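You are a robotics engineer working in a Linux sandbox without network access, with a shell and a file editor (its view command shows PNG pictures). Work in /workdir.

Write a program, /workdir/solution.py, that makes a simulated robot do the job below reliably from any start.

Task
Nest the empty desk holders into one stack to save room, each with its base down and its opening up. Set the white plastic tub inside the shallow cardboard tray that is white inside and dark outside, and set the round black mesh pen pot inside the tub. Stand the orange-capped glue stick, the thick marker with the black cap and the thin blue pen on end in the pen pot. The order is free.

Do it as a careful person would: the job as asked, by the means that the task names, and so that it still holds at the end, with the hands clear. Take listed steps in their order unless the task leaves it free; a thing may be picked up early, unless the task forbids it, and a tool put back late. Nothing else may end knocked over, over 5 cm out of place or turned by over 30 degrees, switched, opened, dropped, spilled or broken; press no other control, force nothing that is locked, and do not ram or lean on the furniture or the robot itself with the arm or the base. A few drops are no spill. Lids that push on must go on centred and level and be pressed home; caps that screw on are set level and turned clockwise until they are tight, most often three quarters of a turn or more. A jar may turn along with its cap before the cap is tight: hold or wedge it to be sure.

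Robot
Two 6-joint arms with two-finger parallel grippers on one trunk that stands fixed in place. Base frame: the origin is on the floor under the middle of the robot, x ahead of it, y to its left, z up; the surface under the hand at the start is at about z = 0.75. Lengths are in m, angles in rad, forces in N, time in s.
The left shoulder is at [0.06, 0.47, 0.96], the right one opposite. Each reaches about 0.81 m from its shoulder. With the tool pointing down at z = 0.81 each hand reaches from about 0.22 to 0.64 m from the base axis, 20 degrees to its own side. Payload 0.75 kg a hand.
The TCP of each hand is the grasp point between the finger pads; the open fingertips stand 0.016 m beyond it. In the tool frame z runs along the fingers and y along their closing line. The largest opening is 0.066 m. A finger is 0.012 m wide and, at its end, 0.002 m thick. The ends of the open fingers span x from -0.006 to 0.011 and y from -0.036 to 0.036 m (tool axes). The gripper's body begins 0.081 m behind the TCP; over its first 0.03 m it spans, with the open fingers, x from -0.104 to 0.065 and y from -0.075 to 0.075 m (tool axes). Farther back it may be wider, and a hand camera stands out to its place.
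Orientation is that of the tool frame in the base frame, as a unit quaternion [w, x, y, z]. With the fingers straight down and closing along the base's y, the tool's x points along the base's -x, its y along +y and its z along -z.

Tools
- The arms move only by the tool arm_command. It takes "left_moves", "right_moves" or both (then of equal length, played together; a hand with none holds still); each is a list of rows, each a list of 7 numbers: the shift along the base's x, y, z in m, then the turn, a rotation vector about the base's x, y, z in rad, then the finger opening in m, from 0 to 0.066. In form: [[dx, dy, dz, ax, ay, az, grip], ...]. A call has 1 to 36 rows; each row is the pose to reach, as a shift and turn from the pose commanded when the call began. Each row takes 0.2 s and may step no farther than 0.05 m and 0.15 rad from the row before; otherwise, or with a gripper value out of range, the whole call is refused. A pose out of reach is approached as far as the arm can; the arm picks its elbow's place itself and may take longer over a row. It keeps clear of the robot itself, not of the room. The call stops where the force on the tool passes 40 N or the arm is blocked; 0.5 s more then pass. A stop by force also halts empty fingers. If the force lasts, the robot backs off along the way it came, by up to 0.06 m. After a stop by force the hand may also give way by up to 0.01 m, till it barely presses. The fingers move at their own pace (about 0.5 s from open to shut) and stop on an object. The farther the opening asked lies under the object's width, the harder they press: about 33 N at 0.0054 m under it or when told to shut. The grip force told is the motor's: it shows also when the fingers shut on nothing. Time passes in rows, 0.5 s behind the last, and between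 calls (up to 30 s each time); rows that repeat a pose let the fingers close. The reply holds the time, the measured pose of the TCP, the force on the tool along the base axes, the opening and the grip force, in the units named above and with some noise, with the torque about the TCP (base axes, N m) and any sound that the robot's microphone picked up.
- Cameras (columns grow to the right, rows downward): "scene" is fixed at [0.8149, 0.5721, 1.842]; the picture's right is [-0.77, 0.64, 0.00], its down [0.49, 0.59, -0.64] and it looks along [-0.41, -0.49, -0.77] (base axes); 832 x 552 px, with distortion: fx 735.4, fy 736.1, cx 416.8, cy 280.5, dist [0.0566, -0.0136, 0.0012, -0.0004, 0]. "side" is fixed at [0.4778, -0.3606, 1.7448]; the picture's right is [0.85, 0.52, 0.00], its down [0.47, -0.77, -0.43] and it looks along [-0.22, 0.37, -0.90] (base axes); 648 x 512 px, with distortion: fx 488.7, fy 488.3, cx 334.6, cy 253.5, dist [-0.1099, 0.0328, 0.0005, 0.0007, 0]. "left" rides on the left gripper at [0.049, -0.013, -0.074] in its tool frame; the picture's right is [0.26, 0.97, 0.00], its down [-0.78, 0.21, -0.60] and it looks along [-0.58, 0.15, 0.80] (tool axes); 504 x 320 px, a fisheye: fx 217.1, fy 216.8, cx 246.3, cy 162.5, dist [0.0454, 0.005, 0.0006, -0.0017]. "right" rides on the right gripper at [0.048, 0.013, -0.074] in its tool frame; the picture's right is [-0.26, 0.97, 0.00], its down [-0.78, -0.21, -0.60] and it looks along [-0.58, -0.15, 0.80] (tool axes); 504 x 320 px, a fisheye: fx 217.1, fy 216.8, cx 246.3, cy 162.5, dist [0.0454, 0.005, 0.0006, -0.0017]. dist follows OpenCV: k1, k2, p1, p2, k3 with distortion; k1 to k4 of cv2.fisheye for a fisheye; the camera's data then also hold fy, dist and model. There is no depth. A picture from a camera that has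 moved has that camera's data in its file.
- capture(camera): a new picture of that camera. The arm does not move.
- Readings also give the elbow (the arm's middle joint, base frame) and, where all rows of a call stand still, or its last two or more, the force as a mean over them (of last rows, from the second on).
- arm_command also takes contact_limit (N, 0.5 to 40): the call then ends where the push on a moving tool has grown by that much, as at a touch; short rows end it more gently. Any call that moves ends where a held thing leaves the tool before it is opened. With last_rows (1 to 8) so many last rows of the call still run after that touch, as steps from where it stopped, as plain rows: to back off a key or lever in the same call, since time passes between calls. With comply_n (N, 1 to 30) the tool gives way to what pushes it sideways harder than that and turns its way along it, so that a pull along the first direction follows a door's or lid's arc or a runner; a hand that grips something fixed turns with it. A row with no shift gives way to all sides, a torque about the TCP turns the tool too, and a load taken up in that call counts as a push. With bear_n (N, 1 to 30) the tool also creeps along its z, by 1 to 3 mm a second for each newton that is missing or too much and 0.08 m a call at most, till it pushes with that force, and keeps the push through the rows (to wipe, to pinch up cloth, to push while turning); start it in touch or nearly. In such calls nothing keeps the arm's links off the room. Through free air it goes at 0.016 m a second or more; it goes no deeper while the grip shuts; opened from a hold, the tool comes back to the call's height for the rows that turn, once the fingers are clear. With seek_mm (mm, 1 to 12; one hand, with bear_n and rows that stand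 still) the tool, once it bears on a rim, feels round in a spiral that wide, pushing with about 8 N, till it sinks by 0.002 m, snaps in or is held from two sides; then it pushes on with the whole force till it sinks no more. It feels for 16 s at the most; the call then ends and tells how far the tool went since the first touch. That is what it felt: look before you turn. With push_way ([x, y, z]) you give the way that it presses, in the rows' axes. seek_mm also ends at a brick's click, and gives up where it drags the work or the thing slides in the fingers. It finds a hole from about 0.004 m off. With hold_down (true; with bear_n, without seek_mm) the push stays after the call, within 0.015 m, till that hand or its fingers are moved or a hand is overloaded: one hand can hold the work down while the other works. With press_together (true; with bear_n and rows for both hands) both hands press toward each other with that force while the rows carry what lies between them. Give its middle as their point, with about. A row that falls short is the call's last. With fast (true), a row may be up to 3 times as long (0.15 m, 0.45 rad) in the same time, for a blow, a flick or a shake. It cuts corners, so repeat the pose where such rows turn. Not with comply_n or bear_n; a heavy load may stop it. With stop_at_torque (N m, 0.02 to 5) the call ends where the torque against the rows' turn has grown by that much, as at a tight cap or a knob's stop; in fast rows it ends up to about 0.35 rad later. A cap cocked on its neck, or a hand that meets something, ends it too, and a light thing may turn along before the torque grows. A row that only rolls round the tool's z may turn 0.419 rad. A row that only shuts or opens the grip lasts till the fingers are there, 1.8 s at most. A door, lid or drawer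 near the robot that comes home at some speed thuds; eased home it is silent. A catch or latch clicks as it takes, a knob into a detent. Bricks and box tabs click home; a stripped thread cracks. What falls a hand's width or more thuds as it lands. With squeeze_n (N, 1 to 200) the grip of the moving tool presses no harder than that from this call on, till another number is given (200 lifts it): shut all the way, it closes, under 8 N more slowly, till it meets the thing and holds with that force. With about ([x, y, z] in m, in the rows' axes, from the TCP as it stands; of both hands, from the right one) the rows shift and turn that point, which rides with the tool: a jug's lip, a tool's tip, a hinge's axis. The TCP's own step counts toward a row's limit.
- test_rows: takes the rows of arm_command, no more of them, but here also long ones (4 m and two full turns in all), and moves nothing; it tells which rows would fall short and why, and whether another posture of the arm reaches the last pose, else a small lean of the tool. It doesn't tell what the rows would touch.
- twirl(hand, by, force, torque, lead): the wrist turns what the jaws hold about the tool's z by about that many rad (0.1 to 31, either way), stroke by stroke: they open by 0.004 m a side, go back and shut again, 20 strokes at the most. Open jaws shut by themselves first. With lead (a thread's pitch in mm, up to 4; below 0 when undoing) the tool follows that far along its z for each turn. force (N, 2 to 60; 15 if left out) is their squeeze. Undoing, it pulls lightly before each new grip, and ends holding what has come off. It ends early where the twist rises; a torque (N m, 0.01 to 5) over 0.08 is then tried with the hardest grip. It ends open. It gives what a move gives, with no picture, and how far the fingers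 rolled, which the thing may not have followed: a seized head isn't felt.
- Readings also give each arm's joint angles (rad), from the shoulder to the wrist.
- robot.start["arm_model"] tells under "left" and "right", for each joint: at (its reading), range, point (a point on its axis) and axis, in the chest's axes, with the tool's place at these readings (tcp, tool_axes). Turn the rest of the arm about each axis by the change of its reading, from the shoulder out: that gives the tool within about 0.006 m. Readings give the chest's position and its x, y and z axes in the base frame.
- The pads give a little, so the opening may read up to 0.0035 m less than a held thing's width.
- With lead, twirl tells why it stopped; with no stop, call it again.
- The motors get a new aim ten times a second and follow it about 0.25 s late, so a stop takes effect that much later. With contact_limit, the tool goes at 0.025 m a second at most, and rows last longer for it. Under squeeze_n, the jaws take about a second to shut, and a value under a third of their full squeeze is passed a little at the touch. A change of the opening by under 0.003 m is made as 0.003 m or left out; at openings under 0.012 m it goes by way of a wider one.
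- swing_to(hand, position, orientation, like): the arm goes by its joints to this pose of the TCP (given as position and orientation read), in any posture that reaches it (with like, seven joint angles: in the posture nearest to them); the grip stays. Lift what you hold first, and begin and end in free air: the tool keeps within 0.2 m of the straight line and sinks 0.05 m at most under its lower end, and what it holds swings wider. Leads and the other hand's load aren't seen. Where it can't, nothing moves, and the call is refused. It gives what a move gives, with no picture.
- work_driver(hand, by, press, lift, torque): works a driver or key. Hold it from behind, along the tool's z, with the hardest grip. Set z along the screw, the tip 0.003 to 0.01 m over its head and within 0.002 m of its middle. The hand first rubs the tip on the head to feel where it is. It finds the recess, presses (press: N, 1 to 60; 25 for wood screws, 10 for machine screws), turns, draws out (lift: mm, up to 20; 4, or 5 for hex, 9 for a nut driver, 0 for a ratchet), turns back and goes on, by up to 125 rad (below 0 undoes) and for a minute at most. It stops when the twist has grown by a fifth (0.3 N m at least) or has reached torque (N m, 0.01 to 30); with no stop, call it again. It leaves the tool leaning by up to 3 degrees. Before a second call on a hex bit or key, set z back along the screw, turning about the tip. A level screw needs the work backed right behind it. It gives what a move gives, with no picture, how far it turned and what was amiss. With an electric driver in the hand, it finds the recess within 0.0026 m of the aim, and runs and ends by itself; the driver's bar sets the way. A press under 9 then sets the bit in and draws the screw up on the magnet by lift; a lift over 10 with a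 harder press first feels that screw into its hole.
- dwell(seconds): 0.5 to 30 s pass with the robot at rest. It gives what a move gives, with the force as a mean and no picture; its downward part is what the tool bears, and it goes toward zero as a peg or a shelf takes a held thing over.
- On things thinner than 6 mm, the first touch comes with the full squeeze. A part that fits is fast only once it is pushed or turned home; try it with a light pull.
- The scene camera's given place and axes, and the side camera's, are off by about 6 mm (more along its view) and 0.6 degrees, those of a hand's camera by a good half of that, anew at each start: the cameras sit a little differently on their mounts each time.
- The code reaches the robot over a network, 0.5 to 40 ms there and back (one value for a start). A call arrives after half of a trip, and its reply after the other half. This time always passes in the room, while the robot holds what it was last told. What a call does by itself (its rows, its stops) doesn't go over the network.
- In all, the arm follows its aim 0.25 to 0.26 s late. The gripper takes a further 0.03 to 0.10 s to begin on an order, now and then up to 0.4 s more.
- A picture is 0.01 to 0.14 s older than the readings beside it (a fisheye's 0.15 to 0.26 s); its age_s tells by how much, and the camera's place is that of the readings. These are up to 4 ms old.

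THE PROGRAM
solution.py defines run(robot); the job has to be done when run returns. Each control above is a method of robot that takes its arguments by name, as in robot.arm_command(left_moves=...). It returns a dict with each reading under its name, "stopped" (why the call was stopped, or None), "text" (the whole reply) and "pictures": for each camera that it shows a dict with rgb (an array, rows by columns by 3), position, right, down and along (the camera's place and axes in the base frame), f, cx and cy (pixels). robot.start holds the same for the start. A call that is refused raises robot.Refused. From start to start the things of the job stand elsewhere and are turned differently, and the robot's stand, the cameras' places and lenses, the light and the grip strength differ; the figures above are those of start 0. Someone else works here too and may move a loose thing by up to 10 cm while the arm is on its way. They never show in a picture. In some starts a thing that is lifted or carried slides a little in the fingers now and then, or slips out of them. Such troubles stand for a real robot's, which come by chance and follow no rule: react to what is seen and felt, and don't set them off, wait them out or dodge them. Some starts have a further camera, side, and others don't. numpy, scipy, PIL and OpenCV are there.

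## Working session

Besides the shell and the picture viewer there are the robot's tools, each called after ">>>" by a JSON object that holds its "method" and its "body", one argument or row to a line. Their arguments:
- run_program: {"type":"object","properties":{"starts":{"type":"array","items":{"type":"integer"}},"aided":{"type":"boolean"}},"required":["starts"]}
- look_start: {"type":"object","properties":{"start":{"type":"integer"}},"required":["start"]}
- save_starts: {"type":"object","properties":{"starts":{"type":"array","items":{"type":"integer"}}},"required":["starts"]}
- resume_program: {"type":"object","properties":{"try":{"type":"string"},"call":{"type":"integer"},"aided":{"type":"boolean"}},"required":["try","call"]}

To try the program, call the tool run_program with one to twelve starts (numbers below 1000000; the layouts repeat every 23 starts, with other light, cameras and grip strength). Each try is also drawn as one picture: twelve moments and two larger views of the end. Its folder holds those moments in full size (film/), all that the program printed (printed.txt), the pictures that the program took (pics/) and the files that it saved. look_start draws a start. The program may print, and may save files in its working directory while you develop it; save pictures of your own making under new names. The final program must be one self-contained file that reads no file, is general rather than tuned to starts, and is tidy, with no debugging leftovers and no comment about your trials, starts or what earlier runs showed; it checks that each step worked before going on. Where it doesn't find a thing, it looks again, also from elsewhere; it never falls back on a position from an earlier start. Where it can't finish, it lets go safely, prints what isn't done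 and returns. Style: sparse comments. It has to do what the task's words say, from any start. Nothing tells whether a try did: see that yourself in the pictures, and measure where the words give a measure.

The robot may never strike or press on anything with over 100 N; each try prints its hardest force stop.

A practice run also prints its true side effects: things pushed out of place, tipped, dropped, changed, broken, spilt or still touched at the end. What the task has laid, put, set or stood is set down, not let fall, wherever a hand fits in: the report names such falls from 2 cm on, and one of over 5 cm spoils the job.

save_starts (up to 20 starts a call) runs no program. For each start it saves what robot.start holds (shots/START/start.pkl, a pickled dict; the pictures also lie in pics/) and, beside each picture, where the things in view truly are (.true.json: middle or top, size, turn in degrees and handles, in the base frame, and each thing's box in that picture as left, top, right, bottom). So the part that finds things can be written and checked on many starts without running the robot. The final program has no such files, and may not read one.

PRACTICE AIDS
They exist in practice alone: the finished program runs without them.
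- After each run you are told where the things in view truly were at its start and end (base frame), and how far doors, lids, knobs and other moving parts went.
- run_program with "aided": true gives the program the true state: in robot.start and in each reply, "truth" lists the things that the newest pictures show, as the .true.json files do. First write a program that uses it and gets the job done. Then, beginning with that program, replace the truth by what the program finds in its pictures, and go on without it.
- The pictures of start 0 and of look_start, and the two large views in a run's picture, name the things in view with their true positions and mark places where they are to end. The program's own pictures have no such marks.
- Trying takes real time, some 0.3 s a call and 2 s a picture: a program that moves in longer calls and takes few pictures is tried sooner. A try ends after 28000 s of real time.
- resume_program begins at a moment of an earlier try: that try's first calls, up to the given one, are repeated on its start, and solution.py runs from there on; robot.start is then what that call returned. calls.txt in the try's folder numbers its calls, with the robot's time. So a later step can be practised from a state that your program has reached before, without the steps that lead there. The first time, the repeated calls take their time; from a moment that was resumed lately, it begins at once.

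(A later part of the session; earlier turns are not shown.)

```bash
cd /workdir/dev; cat src/c_things.py src/d_plan.py
```

```text
BRIGHT, BLUE, ORANGE = np.array([1, 1, 1]) / 3, np.array([-1, 0, 1]), np.array([2, -1.4, -0.6])
EDGE = np.dtype([("point", "f4", 3), ("axis", "f4", 3), ("tint", "f4", 3), ("radius", "f4"), ("bulge", "f4"),
                 ("loose", "f4"), ("weight", "f4")])


def edges(points, axes, tint, radius=0.0, bulge=0.0, loose=0.0, weight=1.0):
    """Short pieces of outline and the colour change expected across them.

    With a radius a piece is a strip with two borders, without one it is a step. With a bulge it is a
    colour border round a stick. Loose is the gain for a strip's contrast of any other colour.
    """
    out = np.zeros(len(points), EDGE)
    for name, value in zip(EDGE.names, (points, axes, tint, radius, bulge, loose, weight)):
        out[name] = value
    return out


class Thing:
    pose = holder = None
    sure = False

    @property
    def standing(self):
        return abs(self.pose[2, 2]) > 0.7

    @property
    def placed(self):
        known = self.holder and self.pose is not None and self.holder.pose is not None
        return bool(known and self.sits(inv(self.holder.pose) @ self.pose))

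    @property
    def foot(self):
        return apply(self.pose, self.skin)[:, 2].min()

    @property
    def top(self):
        return apply(self.pose, self.skin)[:, 2].max()


class Bin(Thing):
    """An open holder; its frame lies in the middle of its base."""

    def __init__(self, name, half, corner, height, floor, lip=0.001, taper=0.0, bank=0.0):
        self.name, self.half, self.corner = name, np.array(half), corner
        self.height, self.floor, self.lip, self.taper = height, floor, lip, taper
        self.bank = bank  # lean of fingers that touch both the lip and the wall under it
        self.round, self.radius = half[0] == corner, half[1]
        self.thinnest = 0.0008
        self.skin = np.vstack([self.loop(z, (height - z) * taper + lip * (z < height), 0.012)[0]
                               for z in np.linspace(0, height, 6)])

    def loop(self, z, inset, step):
        return rounded_loop(*(self.half - inset), max(self.corner - inset, 0), z, step)

    def beyond(self, local):
        """How far points in this frame lie outside the rim, seen from above."""
        d = abs(local[..., :2]) - self.half + self.corner
        return norm(np.maximum(d, 0), axis=-1) + np.minimum(d.max(-1), 0) - self.corner

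    def gap(self, points):
        local = apply(inv(self.pose), points)
        out, above = self.beyond(local), local[..., 2] - self.height
        wall = abs(out + self.lip + self.taper * np.maximum(-above, 0))
        rim = np.maximum(abs(out + self.lip / 2) - self.lip / 2, 0)
        return np.minimum(np.hypot(wall, np.maximum(above, 0)), np.hypot(rim, above))

    def hides(self, points, eye):
        start, end = apply(inv(self.pose), points), apply(inv(self.pose), eye)
        levels = np.linspace(0, self.height, 5)[:, None]
        share = np.clip((levels - start[:, 2]) / np.maximum(end[2] - start[:, 2], 1e-6), 0, 1)
        crossings = start + share[..., None] * (end - start)
        inside = self.beyond(crossings) + (self.height - crossings[..., 2]) * self.taper < 0.002
        within = (self.beyond(start) < 0) & (start[:, 2] > 0)
        return np.where(within, ~inside[-1], inside.any(0)) & (start[:, 2] < self.height)

    def centred(self, hold):
        """Its pose in the tool frame once the fingers have brought it into their middle."""
        rim = apply(hold, self.loop(self.height - 0.01, self.lip / 2, 0.004)[0])
        return shifted(hold, -rim[norm(rim, axis=1).argmin()] * (0, 1, 0))

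    def sits(self, T):
        base = apply(T, self.loop(0, self.lip + self.taper * self.height, 0.02)[0])
        return T[2, 2] > np.cos(rad(8)) and self.holder.beyond(base).max() < 0 and base[:, 2].mean() < 0.015


class Rod(Thing):
    """A stick along its own z; its frame lies in its middle."""

    def __init__(self, name, length, radius, stub, parts, borders):
        self.name, self.length, self.radius = name, length, radius
        self.stub = stub  # length left behind the grasp
        self.round, self.thinnest = True, 2 * radius - 0.006
        self.skin = np.vstack([rounded_loop(radius, radius, radius, z, 0.008)[0]
                               for z in np.linspace(-length / 2, length / 2, 15)])
        pieces = [edges(np.linspace(low, high, count)[:, None] * UP, UP, tint, radius, loose=loose, weight=weight)
                  for low, high, count, tint, loose, weight in parts]
        pieces += [edges([z * UP], UP, tint, bulge=radius, weight=weight) for z, tint, weight in borders]
        self.edges = np.concatenate(pieces)

    def gap(self, points):
        local = apply(inv(self.pose), points)
        out, past = norm(local[..., :2], axis=-1) - self.radius, abs(local[..., 2]) - self.length / 2
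        return np.hypot(np.maximum(out, 0), np.maximum(past, 0)) + np.minimum(np.maximum(out, past), 0)

    @staticmethod
    def centred(hold):
        axis = hold[:3, 2]
        return frame(rot_vec(np.cross(axis, unit(axis * (1, 0, 1)))) @ hold[:3, :3], hold[:3, 3] * (1, 0, 1))

    def sits(self, T):
        ends = apply(T, np.outer([-0.5, 0.5], UP) * self.length)
        low = ends[ends[:, 2].argmin()]
        return self.standing and self.holder.beyond(low) < 0 and abs(low[2]) < 0.025


class Desk:
    def __init__(self):
        tray = self.tray = Bin("cardboard tray", (0.2035, 0.1255), 0.002, 0.046, 0.002)
        tub = self.tub = Bin("white tub", (0.135, 0.085), 0.036, 0.1, 0.003, lip=0.008, taper=0.13, bank=rad(19))
        pot = self.pot = Bin("pen pot", (0.04, 0.04), 0.04, 0.098, 0.004, lip=0.002)
        points, axes = tray.loop(0.046, 0, 0.016)
        straight = (tray.half - abs(points[:, :2])).max(1) > 0.025
        tray.edges = edges(points[straight], axes[straight], 2.5 * BRIGHT)
        tub.edges = np.concatenate([edges(*tub.loop(0.1, 0, 0.014), 6 * BRIGHT),
                                    edges(*tub.loop(0.1, 0.0085, 0.028), -12 * BRIGHT, weight=0.5)])
        pot.edges = np.concatenate([edges(*pot.loop(0.096, 0.002, 0.007), -3 * BRIGHT, 0.002, loose=4),
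                                    edges(*pot.loop(0.004, 0.003, 0.014), -3 * BRIGHT, 0.001, weight=0.5)])
        self.glue = Rod("glue stick", 0.097, 0.0123, 0.008,
                        [(0.016, 0.044, 6, 2.5 * ORANGE, 0, 1.5), (-0.04, 0.004, 6, 3 * BRIGHT, 1, 1)],
                        [(0.011, 2.5 * ORANGE, 3)])
        self.marker = Rod("marker", 0.135, 0.0088, 0.015,
                          [(-0.055, 0.016, 9, 2.5 * BRIGHT, 1, 1), (0.027, 0.062, 5, -4 * BRIGHT, 1.5, 0.6)],
                          [(0.021, -1.5 * BRIGHT, 3), (-0.06, 1.5 * BRIGHT, 2)])
        self.pen = Rod("blue pen", 0.142, 0.005, 0.023,
                       [(-0.058, 0.015, 10, 1.8 * BLUE, 0, 1), (0.025, 0.049, 4, -3 * BRIGHT, 2, 0.6)],
                       [(0.02, -2.5 * BLUE, 2), (-0.063, 2.5 * BLUE, 1.5)])
        self.rods = [self.glue, self.marker, self.pen]
        self.things = [tray, tub, pot, *self.rods]
        for thing, holder in zip(self.things[1:], (tray, tub, pot, pot, pot)):
            thing.holder = holder
        self.clutter = np.zeros((0, 3))

    def bins(self):
        return [thing for thing in self.things if isinstance(thing, Bin) and thing.pose is not None]

    def contents(self, holder):
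        inside = [thing for thing in self.things if thing.holder is holder and thing.placed]
        return inside + [deeper for thing in inside for deeper in self.contents(thing)]

    def settled(self, thing, T):
        """The pose made level and brought to rest on the desk or in the holders under it."""
        axis = T[:3, 2]
        R = rot_vec(np.cross(axis, unit(axis * ((0, 0, 1) if abs(axis[2]) > 0.7 else (1, 1, 0))))) @ T[:3, :3]
        larger = [other for other in self.things[:min(self.things.index(thing), 3)] if other.pose is not None]
        level = TABLE + sum(other.floor for other in larger if other.beyond(apply(inv(other.pose), T[:3, 3])) < 0)
        return frame(R, (*T[:2, 3], level - (thing.skin @ R[2]).min()))

    def gap(self, points, skip=()):
        """Distance of each point from the robot's deck and the things on the desk."""
        gaps = np.hypot(np.maximum(points[..., 0] - 0.178, 0), np.maximum(points[..., 2] - 0.836, 0))
        for thing in self.things:
            if thing.pose is not None and thing not in skip:
                gaps = np.minimum(gaps, thing.gap(points))
        for x, y, top in self.clutter:
            out = np.hypot(points[..., 0] - x, points[..., 1] - y) - 0.022
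            gaps = np.minimum(gaps, np.hypot(np.maximum(out, 0), np.maximum(points[..., 2] - top, 0)))
        return gaps


def backed(T, length):
    """The pose from which the fingers come down to T without a move along their closing line."""
    return shifted(T, length * unit(UP - T[2, 1] * T[:3, 1]))


def squeeze_cost(gap, wanted):
    return 10 * max(1 - gap / wanted, 0) ** 2 if gap > wanted / 6 else np.inf


def change_cost(former, T):
    return 0 if former is None else min(80 * distance(former, T), 2.5)


def ball_gap(A, B):
    return (norm(A[:, None, :3] - B[:, :3], axis=-1) - A[:, None, 3] - B[:, 3]).min()


def cheapest(options, extra_cost):
    """The option, a tuple that begins with its cost, that is best when the dearer-to-reckon rest is added."""
    best = None
    for cost, *option in sorted(options, key=lambda option: option[0]):
        if best and cost >= best[0]:
            break
        cost += extra_cost(*option, (best[0] if best else np.inf) - cost)
        if cost < (best[0] if best else np.inf):
            best = cost, *option
    return best


class Planner:
    def __init__(self, desk, arms):
        self.desk, self.arms = desk, arms

    def nearest_arm(self, point):
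        return min(self.arms, key=lambda arm: norm(point - arm.shoulder))

    def hand_cost(self, T, opening, thing=None, held=False):
        """Cost of the hand's nearness to all but what the fingers take, at T and on the way down to it."""
        fingers, body = (apply(T, part) for part in hand_skin(opening))
        cost = squeeze_cost(body[:, 2].min() - TABLE, 0.02)
        for points, skip, wanted in ((fingers, [thing], 0.012), (body, [thing] * held, 0.025)):
            points = points[points[:, 2] < TABLE + 0.17]
            if len(points):
                column = points + np.array([0, 0.012, 0.03])[:, None, None] * (backed(T, 1) - T)[:3, 3]
                cost += squeeze_cost(self.desk.gap(column, skip).min(), wanted)
        return cost

    def grasps(self, thing):
        """Yields (kind, cost, TCP pose, opening); grasps of one kind leave the same ways to set down."""
        T, rolls = thing.pose, (0, np.pi)
        if isinstance(thing, Bin):
            for k, turn, tilt, roll in itertools.product(range(16) if thing.round else (4, 12), (1, -1),
                                                         rad([0, 12, 24, 36]), rolls):
                out = flat(k * np.pi / 8)
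                bank = rot_vec(thing.bank * np.cross(UP, out))
                point = out * (thing.half[1] - thing.lip / 2) + thing.height * UP - 0.01 * bank[:, 2]
                R = bank @ tool(k * np.pi / 8 + turn * np.pi / 2, tilt, roll)
                yield (0 if thing.round else k, turn, tilt, roll), tilt + 3 * tilt ** 2 + roll / 8, T @ frame(R, point), 0.046
        elif thing.standing:
            top = T[:3, 3] + (thing.length / 2 - 0.002) * T[:3, 2] * np.sign(T[2, 2])
            for heading, tilt, roll in itertools.product(np.arange(16) * np.pi / 8, rad([0, 12, 24, 36]), rolls):
                yield (tilt, roll), tilt + roll / 8, frame(tool(heading, tilt, roll), top), 0.056
        else:
            opening, banks = 2 * thing.radius + 0.022, np.linspace(-35, 35, 5) * thing.radius
            for end, tilt, roll, bank in itertools.product((1, -1), rad([21, 28, 35, 42]), rolls, banks):
                along = end * T[:3, 2]
                R = rot_vec(bank * along) @ tool(bearing(along), tilt, roll)
                point = T[:3, 3] - (thing.length / 2 - thing.stub) * along
                upward = unit(np.cross(R[:, 1], along))
                lowest = (point + hand_skin(opening)[0] @ R.T)[:, 2].min()
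                point += upward * (TABLE + 0.001 - lowest) / upward[2]
                yield (end, tilt, roll), roll / 3 + 12 * bank ** 2 + 4 * abs(tilt - rad(35)), frame(R, point), opening

    def seats(self, arm, thing, hold):
        """Yields (cost, pose) for the held thing in the holder where it belongs."""
        desk, holder = self.desk, thing.holder.pose
        if isinstance(thing, Bin):
            spots = lattice(np.linspace(-0.04, 0.04, 5), np.linspace(-1, 1, 5) * (0.01 if thing.round else 0.03),
                            [thing.holder.floor])
            later = [self.nearest_arm(rod.pose[:3, 3]) for rod in desk.rods if rod.pose is not None]
            for spot, turn in itertools.product(spots, rad(range(0, 360, 15 if thing.round else 180))):
                T = frame(rot_z(bearing(holder[:3, 0]) + turn), apply(holder, spot))
                stretch = max(norm(T[:2, 3] - user.shoulder[:2]) for user in later + [arm])
                yield abs(spot) @ (7, 60 if thing.round else 20, 0) + 40 * max(stretch - 0.6, 0), T
            return
        up = hold[:3, 2] * -np.sign(hold[:3, 2] @ hold[:3, 3])
        ahead = unit(UP - up[2] * up) if abs(up[2]) < 0.99 else unit(np.cross(up, [0, 1, 0]))
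        upright = np.array([ahead, np.cross(up, ahead), up]) @ hold[:3, :3]
        floor = holder[:3, 3] + thing.holder.floor * UP
        stout = thing is desk.glue
        radii = (0.01, 0.014) if stout else (0.007, 0.014, 0.021)
        spots = [r * flat(a) for r in radii for a in np.arange(16) * np.pi / 8]
        headings = bearing(floor - arm.shoulder) + rad(np.arange(-60, 61, 15))
        for heading, lean in itertools.product(headings, [0] if stout else rad([0, 6, 12])):
            R = rot_z(heading) @ rot_y(lean)
            poses = [frame(R @ upright, floor + spot + R[:, 2] * thing.length / 2) for spot in spots]
            gaps = desk.gap(np.array([apply(T, thing.skin) for T in poses]), [thing]).min(1)
            for gap, spot, T in zip(gaps, spots, poses):
                cost = squeeze_cost(gap, 0.012) + 2 * lean + 300 * (radii[-1] - norm(spot)) * stout
                if cost < np.inf:
                    yield cost, T

    def rise(self, thing):
        """How far above its seat a thing is clear of its holder and of what stands in it."""
        tops = [other.top for other in (thing.holder, *self.desk.contents(thing.holder)) if other is not thing]
        return max(tops) - thing.holder.pose[2, 3] + (0.04 if thing is self.desk.tub else 0.028)

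    def release(self, thing):
        if isinstance(thing, Rod):
            return 2 * thing.radius + 0.009
        return 0.05 if thing is self.desk.tub else 0.026

    def best_seat(self, arm, thing, hold, former=None):
        """(cost, TCP pose) of the best way to set the held thing down, or None."""
        options, rise = [], self.rise(thing) * UP
        for cost, seat in self.seats(arm, thing, hold):
            T = seat @ inv(hold)
            q, above = arm.ik(T), arm.ik(shifted(T, rise))
            if q is not None and above is not None and abs(q - above).max() < 1.2:
                cost += arm.strain(q) + arm.strain(above) / 2 + 0.25 * norm(above - arm.q) * bool(arm.load)
                options.append((cost + change_cost(former, T), T))
        options = sorted(options, key=lambda option: option[0])[:150]
        return cheapest(options, lambda T, _: self.hand_cost(T, self.release(thing), thing, True))

    def best_grasp(self, arm, thing, former=None):
        """(cost, kind, TCP pose, opening) of the best grasp that also lets the thing be set down, or None."""
        options, onward = [], {}
        for kind, cost, T, opening in self.grasps(thing):
            q, above = arm.ik(T), arm.ik(backed(T, 0.06))
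            if q is not None and above is not None and abs(q - above).max() < 1.2:
                cost += arm.strain(q) + arm.strain(above) / 2 + 0.1 * abs(q[5]) + change_cost(former, T)
                options.append((cost, kind, T, opening))

        def extra_cost(kind, T, opening, budget):
            cost = self.hand_cost(T, opening, thing)
            if cost < budget and kind not in onward:
                onward[kind] = self.best_seat(arm, thing, inv(T) @ thing.pose)
            if cost >= budget or not onward[kind]:
                return np.inf
            return cost + onward[kind][0] + 0.15 * abs(arm.ik(T) - arm.ik(onward[kind][1])).max()

        return cheapest(options, extra_cost)

    def vantage(self, arm, target, away, dislike, busy):
        """A pose with a free view of the target, clear of the other arm in its busy postures."""
        taken = np.vstack([arm.other.balls(q) for q in busy])
        options = []
        for turn, slant, far in itertools.product(rad(range(-90, 91, 15)), rad([10, 25, 40, 55]), (1, 1.2, 1.45)):
            heading = bearing(target - arm.shoulder) + turn
            T = arm.eye_on(target, heading, slant, far * away)
            q, sight = arm.ik(T), tool(heading, slant)[:, 2]
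            if q is not None:
                beam = np.c_[target - np.linspace(0.08, far * away, 8)[:, None] * sight, np.zeros(8)]
                cost = arm.strain(q) + 3 * far + dislike(sight) + 0.2 * norm(q - arm.q)
                cost += 3 * squeeze_cost(ball_gap(arm.balls(q), taken), 0.06) + squeeze_cost(ball_gap(beam, taken), 0.03) / 4
                options.append((cost, T))
        best = cheapest(options, lambda T, _: self.hand_cost(shifted(T, -0.025 * UP), OPEN))

    def path_gap(self, arm, path):
        skin = np.vstack([*hand_skin(arm.opening), *([apply(arm.hold, arm.load.skin)] if arm.load else [])])
        points = np.vstack([apply(arm.fk(q), skin) for q in path])
        gap = ball_gap(np.vstack([arm.balls(q) for q in path]), arm.other.balls(arm.other.q)) + 0.01
        points = points[points[:, 2] < TABLE + 0.2]
        if len(points):
            gap = min(gap, self.desk.gap(points, [arm.load]).min(), points[:, 2].min() - TABLE)
        return gap

    def lift(self, arm):
        """A short way up for a thing just gripped, away from what it stands against."""
        T, skin = arm.pose, apply(arm.load.pose, arm.load.skin)
        steps = [0.04 * UP] + [0.04 * UP + 0.01 * flat(a) for a in rad(range(0, 360, 45))]
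        steps = [step for step in steps if arm.ik(shifted(T, step)) is not None] or steps
        return shifted(T, max(steps, key=lambda step: min(self.desk.gap(skin + step / 2, [arm.load]).min(), 0.008)))

    def route(self, arm, goal):
        """A joint path to the pose that keeps the hand and its load in free air, or None."""
        start, end, best = arm.pose, arm.ik(goal), (0.004, None)
        if end is None:
            return None
        wanted = 0.8 * min(0.03, self.path_gap(arm, [arm.q]), self.path_gap(arm, [end]))
        high = [q for q in (arm.ik(frame(tool(bearing(p - arm.shoulder)), (*p[:2], 1.1))) for p in
                            (start[:3, 3], goal[:3, 3], arm.shoulder + (0.25, 0, 0))) if q is not None]
        for via, lift in itertools.product([None, *high], (0, 0.02, 0.05, 0.09, 0.14)):
            top = max(start[2, 3], goal[2, 3]) + lift
            for first, last in ((top - start[2, 3], top - goal[2, 3]), (top - start[2, 3], 0), (lift, lift)):
                A, B = shifted(start, first * UP), shifted(goal, last * UP)
                up, down, over = arm.line(start, A) if first else [arm.q], arm.line(B, goal), arm.ik(B)
                if up is None or down is None or over is None:
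                    continue
                ways = [arm.line(A, B), arm.sweep(up[-1], over)]
                for across in ways if via is None else [arm.sweep(up[-1], via) + arm.sweep(via, over)]:
                    if across and abs(across[0] - up[-1]).max() < 0.4:
                        path = up + across + down
                        gap = self.path_gap(arm, path)
                        if gap >= wanted:
                            return path
                        best = max(best, (gap, path), key=lambda option: option[0])
        return best[1]
```

```bash
cd /workdir/dev; cat src/e_view.py src/f_sight.py
```

```text
def soft(x):
    return x / np.sqrt(1 + x * x)


def blurred(image, sigma):
    return cv2.GaussianBlur(image, (0, 0), sigma)


def nudged(T, change):
    return frame(rot_vec(change[:3]) @ T[:3, :3], T[:3, 3] + change[3:])


def twists(R, p):
    """Twists about the base's origin for turns about, then shifts along, the axes R at p."""
    return np.block([[R, np.zeros((3, 3))], [np.cross(p, R.T).T, R]])


class View:
    """A picture from a hand camera; its pose follows the arm's calibration."""

    def __init__(self, picture, arm):
        self.arm, self.read = arm, arm.read.copy()
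        self.focal = np.float32([picture["f"], picture["fy"]])
        self.centre = np.float32([picture["cx"], picture["cy"]])
        self.bend = [float(k) for k in picture["dist"][:4]]
        u, _, v = np.linalg.svd(np.array([picture["right"], picture["down"], picture["along"]]).T)
        self.in_tool = inv(arm.fk(self.read)) @ frame(u @ v, picture["position"])
        self.slack = np.eye(4)
        self.place()
        rgb = blurred(np.float32(picture["rgb"]), 0.7)
        self.image = np.dstack([rgb, self.clear(rgb.shape[:2])])

    def place(self):
        self.pose = self.arm.fk(self.read + self.arm.offset) @ self.in_tool @ self.arm.mount @ self.slack

    def pixel(self, local):
        off_axis = np.hypot(local[..., 0], local[..., 1]) + 1e-9
        t = np.minimum(np.arctan2(off_axis, local[..., 2]), 1.6)
        k, s = self.bend, t * t
        scale = t * (1 + s * (k[0] + s * (k[1] + s * (k[2] + s * k[3])))) / off_axis
        return local[..., :2] * scale[..., None] * self.focal + self.centre

    def project(self, points):
        return self.pixel(apply(inv(self.pose), points))

    def sample(self, uv):
        uv = np.float32(uv)
        count = uv.size // 2
        padded = np.resize(uv, (count // 1024 + 1, 1024, 2))
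        return cv2.remap(self.image, padded, None, cv2.INTER_LINEAR).reshape(-1, 4)[:count].reshape(*uv.shape[:-1], 4)

    def clear(self, shape):
        """1 where the picture shows the room, 0 on the fingers, the other arm and the lens's rim."""
        hidden = np.zeros(shape, np.uint8)
        for side in (1, -1):
            rings = []
            for depth in np.linspace(0.002, 0.086, 13):
                half, thick = 0.007 + 0.29 * depth, min(0.002 + 0.32 * depth, 0.026)
                ring = lattice(0.002 + np.linspace(-half, half, 9),
                               side * (self.arm.width / 2 + np.linspace(0, thick, 4)), [0.016 - depth])
                rings.append(self.pixel(apply(inv(self.in_tool), ring)))
            for pair in zip(rings, rings[1:]):
                cv2.fillConvexPoly(hidden, cv2.convexHull(np.int32(np.vstack(pair))), 1)
        for *centre, radius in self.arm.other.balls(self.arm.other.q):
            sight = centre - self.pose[:3, 3]
            across = unit(np.cross(sight, self.pose[:3, 0]))
            loop = rounded_loop(radius, radius, radius, 0, 0.02)[0][:, :2] @ [across, unit(np.cross(sight, across))]
            if sight @ self.pose[:3, 2] > 0:
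                cv2.fillConvexPoly(hidden, cv2.convexHull(np.int32(self.project(centre + loop))), 1)
        hidden = cv2.dilate(hidden, cv2.getStructuringElement(cv2.MORPH_ELLIPSE, (11, 11)))
        rows, columns = np.indices(shape)
        return np.float32((hidden == 0) & (np.hypot(columns - self.centre[0], rows - self.centre[1]) < 244))

    def cover(self, points):
        """Leaves out the part of the picture that these points span."""
        hull = cv2.convexHull(np.int32(self.project(points)))
        self.image[..., 3] = cv2.fillConvexPoly(self.image[..., 3].copy(), hull, 0)

    def probe(self, pieces, R, p):
        """For poses R, p: the pieces' places and cross directions in the camera's frame and the picture."""
        R = np.float32(self.pose[:3, :3].T @ R).transpose(0, 2, 1)
        points = pieces["point"] @ R + np.float32((p - self.pose[:3, 3]) @ self.pose[:3, :3])[:, None]
        axes, away = pieces["axis"] @ R, norm(points, axis=-1, keepdims=True)
        rays = points / away
        cosine = (axes * rays).sum(-1, keepdims=True)
        normals = unit(np.where(pieces["bulge"][:, None] > 0, axes - cosine * rays, np.cross(axes, rays)))
        points = points + normals * cosine * pieces["bulge"][:, None]
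        size = away / self.focal[0]
        uv = self.pixel(points)
        return points, normals, size, uv, self.pixel(points + normals * size) - uv

    def contrast(self, pieces, uv, step, size, blur, level=None):
        """How well each piece shows at uv, from -1 to 1, and whether it lies in the clear."""
        radius, span = pieces["radius"][:, None] / size, np.maximum(blur / size, 1.3)
        strip = pieces["radius"] > 0
        inner, outer = np.where(strip[:, None], np.maximum(radius - span, 0), -span), radius + span
        colours = self.sample(np.stack([uv + step * at for at in (-inner, -outer, inner, outer)]))
        clear = colours[..., 3].min(0) > 0.99
        colours = colours[..., :3]
        level = colours.mean(0) + 12 if level is None else level
        a, b = (colours[0] - colours[1]) / level, (colours[2] - colours[3]) / level
        one, two = (soft(np.einsum("...c,...c", d, pieces["tint"])) for d in (a, b))
        both = (one + two) / 4 + np.minimum(one, two) / 2
        any_colour = soft(np.sqrt(np.maximum(np.einsum("...c,...c", a, b), 0) / 3) * pieces["loose"])
        return np.where(strip, np.maximum(both, any_colour), one), clear

    def score(self, pieces, R, p, blur):
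        """Evidence for each pose: near 1 for a plain full view, 0 for no view, below 0 for a miss."""
        scores, chunk = np.zeros(len(p)), 60000 // len(pieces)
        for k in range(0, len(p), chunk):
            _, _, size, uv, step = self.probe(pieces, R[k:k + chunk], p[k:k + chunk])
            shown, clear = self.contrast(pieces, uv, step, size, blur)
            scores[k:k + chunk] = ((shown - 0.25) * clear) @ pieces["weight"]
        return scores / pieces["weight"].sum() / 0.7

    def match(self, thing, T, reach, bins):
        """Looks for each piece within reach of where pose T puts it.

        Gives points on the thing, the normals of the planes through the lens in which they were seen,
        their weights, and the share of the outline that is in view.
        """
        pieces = thing.edges
        points, normals, size, uv, step = (part[0] for part in self.probe(pieces, T[None, :3, :3], T[None, :3, 3]))
        shares = np.linspace(-1, 1, 25)[:, None, None]
        shifts = shares * (reach / size + 1.5)
        level = self.sample(uv + step * shifts[::3] * 1.5)[..., :3].mean(0) + 12
        # Averaging along each piece keeps the wires of a mesh from passing for it.
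        beside = np.linspace(-2, 2, 3)[:, None, None, None] * unit(step[:, ::-1] * (1, -1))
        shown, clear = self.contrast(pieces, uv + step * shifts + beside, step, size, 0, level)
        shown, clear = shown.mean(0) * clear[1], clear[1]
        best = (shown * (1 - 0.25 * shares[..., 0] ** 2)).argmax(0)
        k, each = best.clip(1, 23), np.arange(len(pieces))
        before, peak, after = shown[k - 1, each], shown[k, each], shown[k + 1, each]
        fine = np.clip((before - after) / np.minimum(before - 2 * peak + after, -1e-6) / 2, -1, 1)
        seen = points + normals * ((k + fine - 12)[:, None] / 12 * (reach + 1.5 * size))
        world = apply(self.pose, points)
        visible = clear[10:15].all(0)
        for other in bins:
            if other is not thing:
                visible &= ~other.hides(world, self.pose[:3, 3])
        planes = unit(normals - unit(seen) * (normals * unit(seen)).sum(1, keepdims=True))
        weights = np.clip(2 * peak - 0.4, 0, 1) * visible * (best == k) * pieces["weight"] / pieces["weight"].sum()
        return apply(inv(T), world), planes, weights, visible @ pieces["weight"] / pieces["weight"].sum()


ARM_DOUBT = np.r_[rad([1, 1.2, 1, 2, 2, 2, 0.35, 0.35, 0.35]), [0.003] * 3]
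VIEW_DOUBT = np.r_[rad([0.25] * 3), [0.0012] * 3]


def spread(T, degrees, millimetres, about=None):
    """Columns are the likely errors of pose T: turns about and shifts along the base's axes or a frame's."""
    about = frame(p=T[:3, 3]) if about is None else about
    return twists(about[:3, :3], about[:3, 3] - T[:3, 3]) * np.r_[rad(degrees), np.array(millimetres) / 1000]


def changed(T, changes):
    return Rotation.from_rotvec(changes[:, :3]).as_matrix() @ T[:3, :3], T[:3, 3] + changes[:, 3:]


def resting_poses(thing, lying, area):
    """Turns and places that cover an area of the desk, with their spacing."""
    low, high = np.array(area)
    if lying:
        along, across, turns = 0.014, min(0.8 * thing.radius, 0.007), np.arange(0, 360, min(1300 * thing.radius, 12))
    elif thing.round:
        along, across, turns = *[0.006 if isinstance(thing, Rod) else 0.003] * 2, [0]
    else:
        along, across, turns = 0.02, 0.02, np.arange(0, 180, 9)
    height = thing.radius if lying else thing.length / 2 if isinstance(thing, Rod) else 0
    size = norm(high - low) / 2
    grid = lattice(np.arange(-size, size, along), np.arange(-size, size, across), [0])
    R, p = [], []
    for turn in rad(turns):
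        points = grid @ rot_z(turn).T + (*(low + high) / 2, TABLE + height + 0.002)
        p.append(points[((points[:, :2] > low) & (points[:, :2] < high)).all(1)])
        R.append(np.broadcast_to(rot_z(turn) @ rot_y(lying * np.pi / 2), (len(p[-1]), 3, 3)))
    return np.concatenate(R), np.concatenate(p), across


class Sight:
    """One running estimate of both arms' errors and of where the things are."""

    def __init__(self, desk, arms):
        self.desk, self.arms = desk, arms
        for arm in arms:
            arm.offset, arm.mount = np.zeros(6), np.eye(4)
        self.slots = {arm: slice(12 * k, 12 * k + 12) for k, arm in enumerate(arms)}
        self.slots.update({thing: slice(24 + 6 * k, 30 + 6 * k) for k, thing in enumerate(desk.things)})
        self.posterior = np.diag(np.r_[ARM_DOUBT, ARM_DOUBT, np.ones(36)] ** 2)
        self.random = np.random.default_rng(0)
        self.begin([])

    def begin(self, views):
        """Takes up new pictures; what the earlier ones told becomes the prior."""
        self.views, self.seen, self.prior = views, [], self.posterior.copy()
        self.drift = np.zeros(len(self.prior) + 6 * len(views))

    def assume(self, thing, T, doubt):
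        """Replaces what was known of a thing's pose."""
        thing.pose, slot = T, self.slots[thing]
        for cov in (self.prior, self.posterior):
            cov[slot, :] = cov[:, slot] = 0
            cov[slot, slot] = doubt @ doubt.T
        self.drift[slot] = 0

    def polish(self, thing, T, doubt, views=None):
        """(score, pose) of the best pose within about this doubt of T."""
        best, total = None, np.zeros(6)
        for scale in (1, 0.6, 0.35, 0.2, 0.1):
            draws = total + self.random.normal(size=(160, 6)) * scale
            draws[0] = total
            R, p = changed(T, draws @ doubt.T)
            blur = 0.5 * scale * norm(doubt[3:], axis=0).max()
            scores = sum(np.maximum(view.score(thing.edges, R, p, blur), 0) for view in views or self.views)
            k = (scores - 0.004 * (draws ** 2).sum(1)).argmax()
            best, total = (scores[k], frame(R[k], p[k])), draws[k]
        return best

    def search(self, thing, R, p, spacing, count=5):
        """The likeliest few distinct poses among many."""
        for pieces, keep in ((thing.edges[1::4], 3000), (thing.edges, 300)):
            scores = np.zeros(len(p))
            for view in self.views:
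                near = np.flatnonzero(view.sample(view.project(p))[:, 3] > (0.5 if isinstance(thing, Rod) else -1))
                scores[near] += np.maximum(view.score(pieces, R[near], p[near], 0.8 * spacing), 0) ** 2
            order = np.argsort(-scores)[:keep]
            R, p = R[order], p[order]
        found = []
        for T in map(frame, R, p):
            if len(found) < count and all(norm(T[:3, 3] - F[:3, 3]) > 0.03 or abs(T - F).max() > 0.5 for F in found):
                found.append(T)
        return found

    def fit(self, things, reaches, hints=None):
        """Adjusts arms and things to the outlines in the pictures; hints say where a view shows a thing."""
        size, count, bins = len(self.drift), len(self.prior), self.desk.bins()
        prior = np.diag(np.r_[np.zeros(count), np.tile(VIEW_DOUBT, len(self.views)) ** -2.0])
        prior[:count, :count] = inv(self.prior)
        for reach in reaches:
            pairs = hints or {(view, thing): thing.pose for view in self.views for thing in things}
            matches = [(view, thing, *view.match(thing, T, reach, bins)[:3]) for (view, thing), T in pairs.items()]
            for _ in range(3):
                H, b = prior.copy(), -prior @ self.drift
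                for view, thing, points, planes, weights in matches:
                    if weights.sum() < 0.12:
                        continue
                    points, planes = apply(thing.pose, points), planes @ view.pose[:3, :3].T
                    rays = points - view.pose[:3, 3]
                    pull = planes * view.focal[0] / norm(rays, axis=1, keepdims=True)
                    errors, A = (pull * rays).sum(1), np.c_[np.cross(points, pull), pull]
                    tolerance = (8 if hints else 0.8) + 0.3 * reach * norm(pull, axis=1)
                    weights = weights * (4 if thing is self.desk.tray else 12) / (1 + (errors / tolerance) ** 2)
                    B, own = np.zeros((6, size)), count + 6 * self.views.index(view)
                    B[:, self.slots[thing]] = twists(np.eye(3), thing.pose[:3, 3])
                    B[:, own:own + 6] = -twists(view.pose[:3, :3], view.pose[:3, 3])
                    B[:, self.slots[view.arm]] = np.c_[-view.arm.hinges(view.read + view.arm.offset), B[:, own:own + 6]]
                    H += B.T @ (A.T * weights @ A) @ B
                    b -= B.T @ (A.T @ (weights * errors))
                self.shift(np.linalg.solve(H, b))
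            hints = None
        self.posterior = inv(H)[:count, :count]

    def shift(self, step):
        self.drift += step
        for arm in self.arms:
            change = step[self.slots[arm]]
            arm.offset = arm.offset + change[:6]
            arm.mount = arm.mount @ nudged(np.eye(4), change[6:])
        for thing in self.desk.things:
            if thing.pose is not None:
                thing.pose = nudged(thing.pose, step[self.slots[thing]])
        for view, change in zip(self.views, step[len(self.prior):].reshape(-1, 6)):
            view.slack = view.slack @ nudged(np.eye(4), change)
            view.place()

    def support(self, thing):
        """How much of the outline is found where it should be and how much is in view, summed over the views."""
        matches = [view.match(thing, thing.pose, 0.001, self.desk.bins()) for view in self.views]
        return sum(match[2].sum() for match in matches), sum(match[3] for match in matches)

    def evidence(self, thing):
        found, visible = self.support(thing)
        return found - 0.4 * visible - 0.06

    def confirm(self, thing, options, reaches=(0.005, 0.0025, 0.001)):
        """Fits each of the (pose, doubt) on trial and adopts the best, if the pictures bear it out."""
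        others = [other for other in self.seen if other is not thing]
        pose, prior, posterior, drift = thing.pose, self.prior.copy(), self.posterior.copy(), self.drift.copy()
        best = 0, None
        for option in options:
            self.assume(thing, *option)
            self.fit(others + [thing], reaches)
            best = max(best, (self.evidence(thing) * (1 if best[1] else 1.15), option), key=lambda trial: trial[0])
            self.shift(drift - self.drift)
            thing.pose, self.prior, self.posterior = pose, prior.copy(), posterior.copy()
        if best[1]:
            self.assume(thing, *best[1])
            self.seen = others + [thing]
            self.fit(self.seen, reaches)
        thing.sure = bool(best[1])
        return thing.sure

    def anchor(self, areas):
        """Finds big things while the arms' errors are still unknown, and learns these errors from them."""
        hints = {}
        for thing, area in areas.items():
            options = []
            for T in self.search(thing, *resting_poses(thing, False, area), count=6):
                seen = {view: self.polish(thing, T, spread(T, (1.5, 1.5, 3), (15, 15, 6)), [view]) for view in self.views}
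                options.append((sum(score ** 2 for score, _ in seen.values()), T, seen))
            _, T, seen = max(options, key=lambda option: option[0])
            self.assume(thing, shifted(T, -0.002 * UP), spread(T, (0.7, 0.7, 30), (50, 50, 1)))
            hints.update({(view, thing): pose for view, (score, pose) in seen.items() if score > 0.25})
        self.fit(list(areas), (0.004, 0.008, 0.004, 0.002), hints)
        self.seen = [thing for thing in areas if self.evidence(thing) > 0]
        for thing in areas:
            thing.sure = thing in self.seen

    def resting(self, thing, area, postures, guess=None):
        """Likely (pose, doubt) of a thing that rests in an area, lying or not as the postures say."""
        guesses = [] if guess is None else [guess]
        poses = [T for lying in postures for T in self.search(thing, *resting_poses(thing, lying, area))]
        scored = []
        for T in (self.desk.settled(thing, T) for T in guesses + poses):
            turn = 0 if thing.round and abs(T[2, 2]) > 0.7 else 4
            scored.append(self.polish(thing, T, spread(T, (0, 0, turn), (5, 5, 0) if thing.round else (9, 9, 0))))
        scored.sort(key=lambda option: -option[0])
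        poses = guesses + [T for score, T in scored[:3] if score > scored[0][0] / 2]
        return [(T, spread(T, (0.7, 0.7, 5), (10, 10, 1))) for T in (self.desk.settled(thing, T) for T in poses)]

    def leaning(self, rod):
        """Likely (pose, doubt) of a stick that stands in the pot."""
        pot, count = rod.holder, 30000
        feet, tops = (np.sqrt(self.random.random((count, 1))) * (pot.radius - pot.lip - rod.radius)
                      * unit(self.random.normal(size=(count, 3)) * (1, 1, 0)) for _ in range(2))
        axes = unit(tops - feet + (pot.height - pot.floor) * UP)
        R = Rotation.from_rotvec(unit(np.cross(UP, axes)) * np.arccos(axes[:, 2:])).as_matrix()
        p = pot.pose[:3, 3] + feet + pot.floor * UP + axes * rod.length / 2
        poses = [rod.pose] * rod.placed
        for turn in [0, np.pi] if not poses else [np.pi * (rod.pose[2, 2] < 0)]:
            found = self.search(rod, R @ rot_y(turn), p, 0.003, count=2)
            poses += [self.polish(rod, T, spread(T, (2, 2, 0), (2, 2, 1)))[1] for T in found]
        return [(T, spread(T, (3, 3, 1), (3, 3, 1.5))) for T in poses]

    def gripped(self, arm):
        """Likely (pose, doubt) of a load, which may have turned or slid between the pads."""
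        thing, rod = arm.load, isinstance(arm.load, Rod)
        near = spread(thing.pose, (1.5, 7, 1.5) if rod else (5, 6, 2), (5, 1, 5), arm.pose)
        wide = spread(thing.pose, (2, 18, 2) if rod else (7, 12, 2), (8 if thing.round else 35, 1, 8), arm.pose)
        found = self.search(thing, *changed(thing.pose, self.random.normal(size=(6000, 6)) @ wide.T), 0.004, count=1)
        return [(T, near) for T in (thing.pose, self.polish(thing, thing.pose, near)[1],
                                    self.polish(thing, found[0], near / 2)[1])]

    def clutter(self, area, step=0.003):
        """Rows of x, y, top of tall things, found where the pictures agree with each other above the desk."""
        heights = TABLE + np.arange(0, 0.125, 0.008)
        axes = [np.arange(low, high, step) for low, high in zip(*area)]
        cells = np.float32(np.roll(np.stack(np.meshgrid(heights, *axes, indexing="ij"), -1), -1, -1))
        views = [view for view in self.views if view.arm.side * np.mean(area, 0)[1] > 0]
        pixels = [np.float32(view.project(cells)) for view in views]
        for view, thing in itertools.product(views, self.desk.bins()):
            view.cover(apply(thing.pose, thing.skin * (1.06, 1.1, 1.05)))
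        agreement, sights = np.zeros(cells.shape[:3]), np.zeros((len(views), *cells.shape[:3]), bool)
        for k, layer in enumerate(cells):
            details = []
            for view, uv, seen in zip(views, pixels, sights):
                colours, eye = view.sample(uv[k]), view.pose[:3, 3]
                seen[k] = (colours[..., 3] > 0.99) & (norm(layer[..., :2] - eye[:2], axis=-1) < 1.1 * (eye[2] - TABLE))
                mask, tone = np.float32(seen[k]), np.log(colours[..., :3] + 15)
                mean = blurred(tone * mask[..., None], 3) / (blurred(mask, 3)[..., None] + 1e-6)
                details.append(soft(5 * (tone - mean)) * mask[..., None])
            count, own = sights[:, k].sum(0), np.square(details).sum((0, 3))
            shared = np.square(np.sum(details, 0)).sum(-1) - own
            agreement[k] = blurred(shared, 1.6) / blurred(own * np.maximum(count - 1, 0) + 0.04 * count ** 2 + 1.5, 1.6)
        wins = np.zeros(agreement.shape)
        for view, uv, seen in zip(views, pixels, sights):
            best, at = np.zeros(view.image.shape[:2]), tuple(np.int32(uv[seen] + 0.5).T[::-1])
            np.maximum.at(best, at, agreement[seen])
            wins[seen] += agreement[seen] > cv2.dilate(best, np.ones((3, 3)))[at] - 0.06
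        agreement *= wins >= np.maximum(0.7 * sights.sum(0), 3)
        tops = np.take_along_axis(cells, agreement.argmax(0)[None, ..., None], 0)[0]
        self.desk.clutter = np.zeros((0, 3))
        tall = (agreement.max(0) > 0.45) & (tops[..., 2] > TABLE + 0.044) & (self.desk.gap(tops) > 0.02)
        count, labels = cv2.connectedComponents(cv2.morphologyEx(np.uint8(tall), cv2.MORPH_OPEN, np.ones((3, 3))))
        blobs = [labels == k for k in range(1, count) if agreement[:, labels == k].max() > 0.75]
        self.desk.clutter = np.array([np.median(tops[blob], 0) + 0.01 * UP for blob in blobs]).reshape(-1, 3)
```

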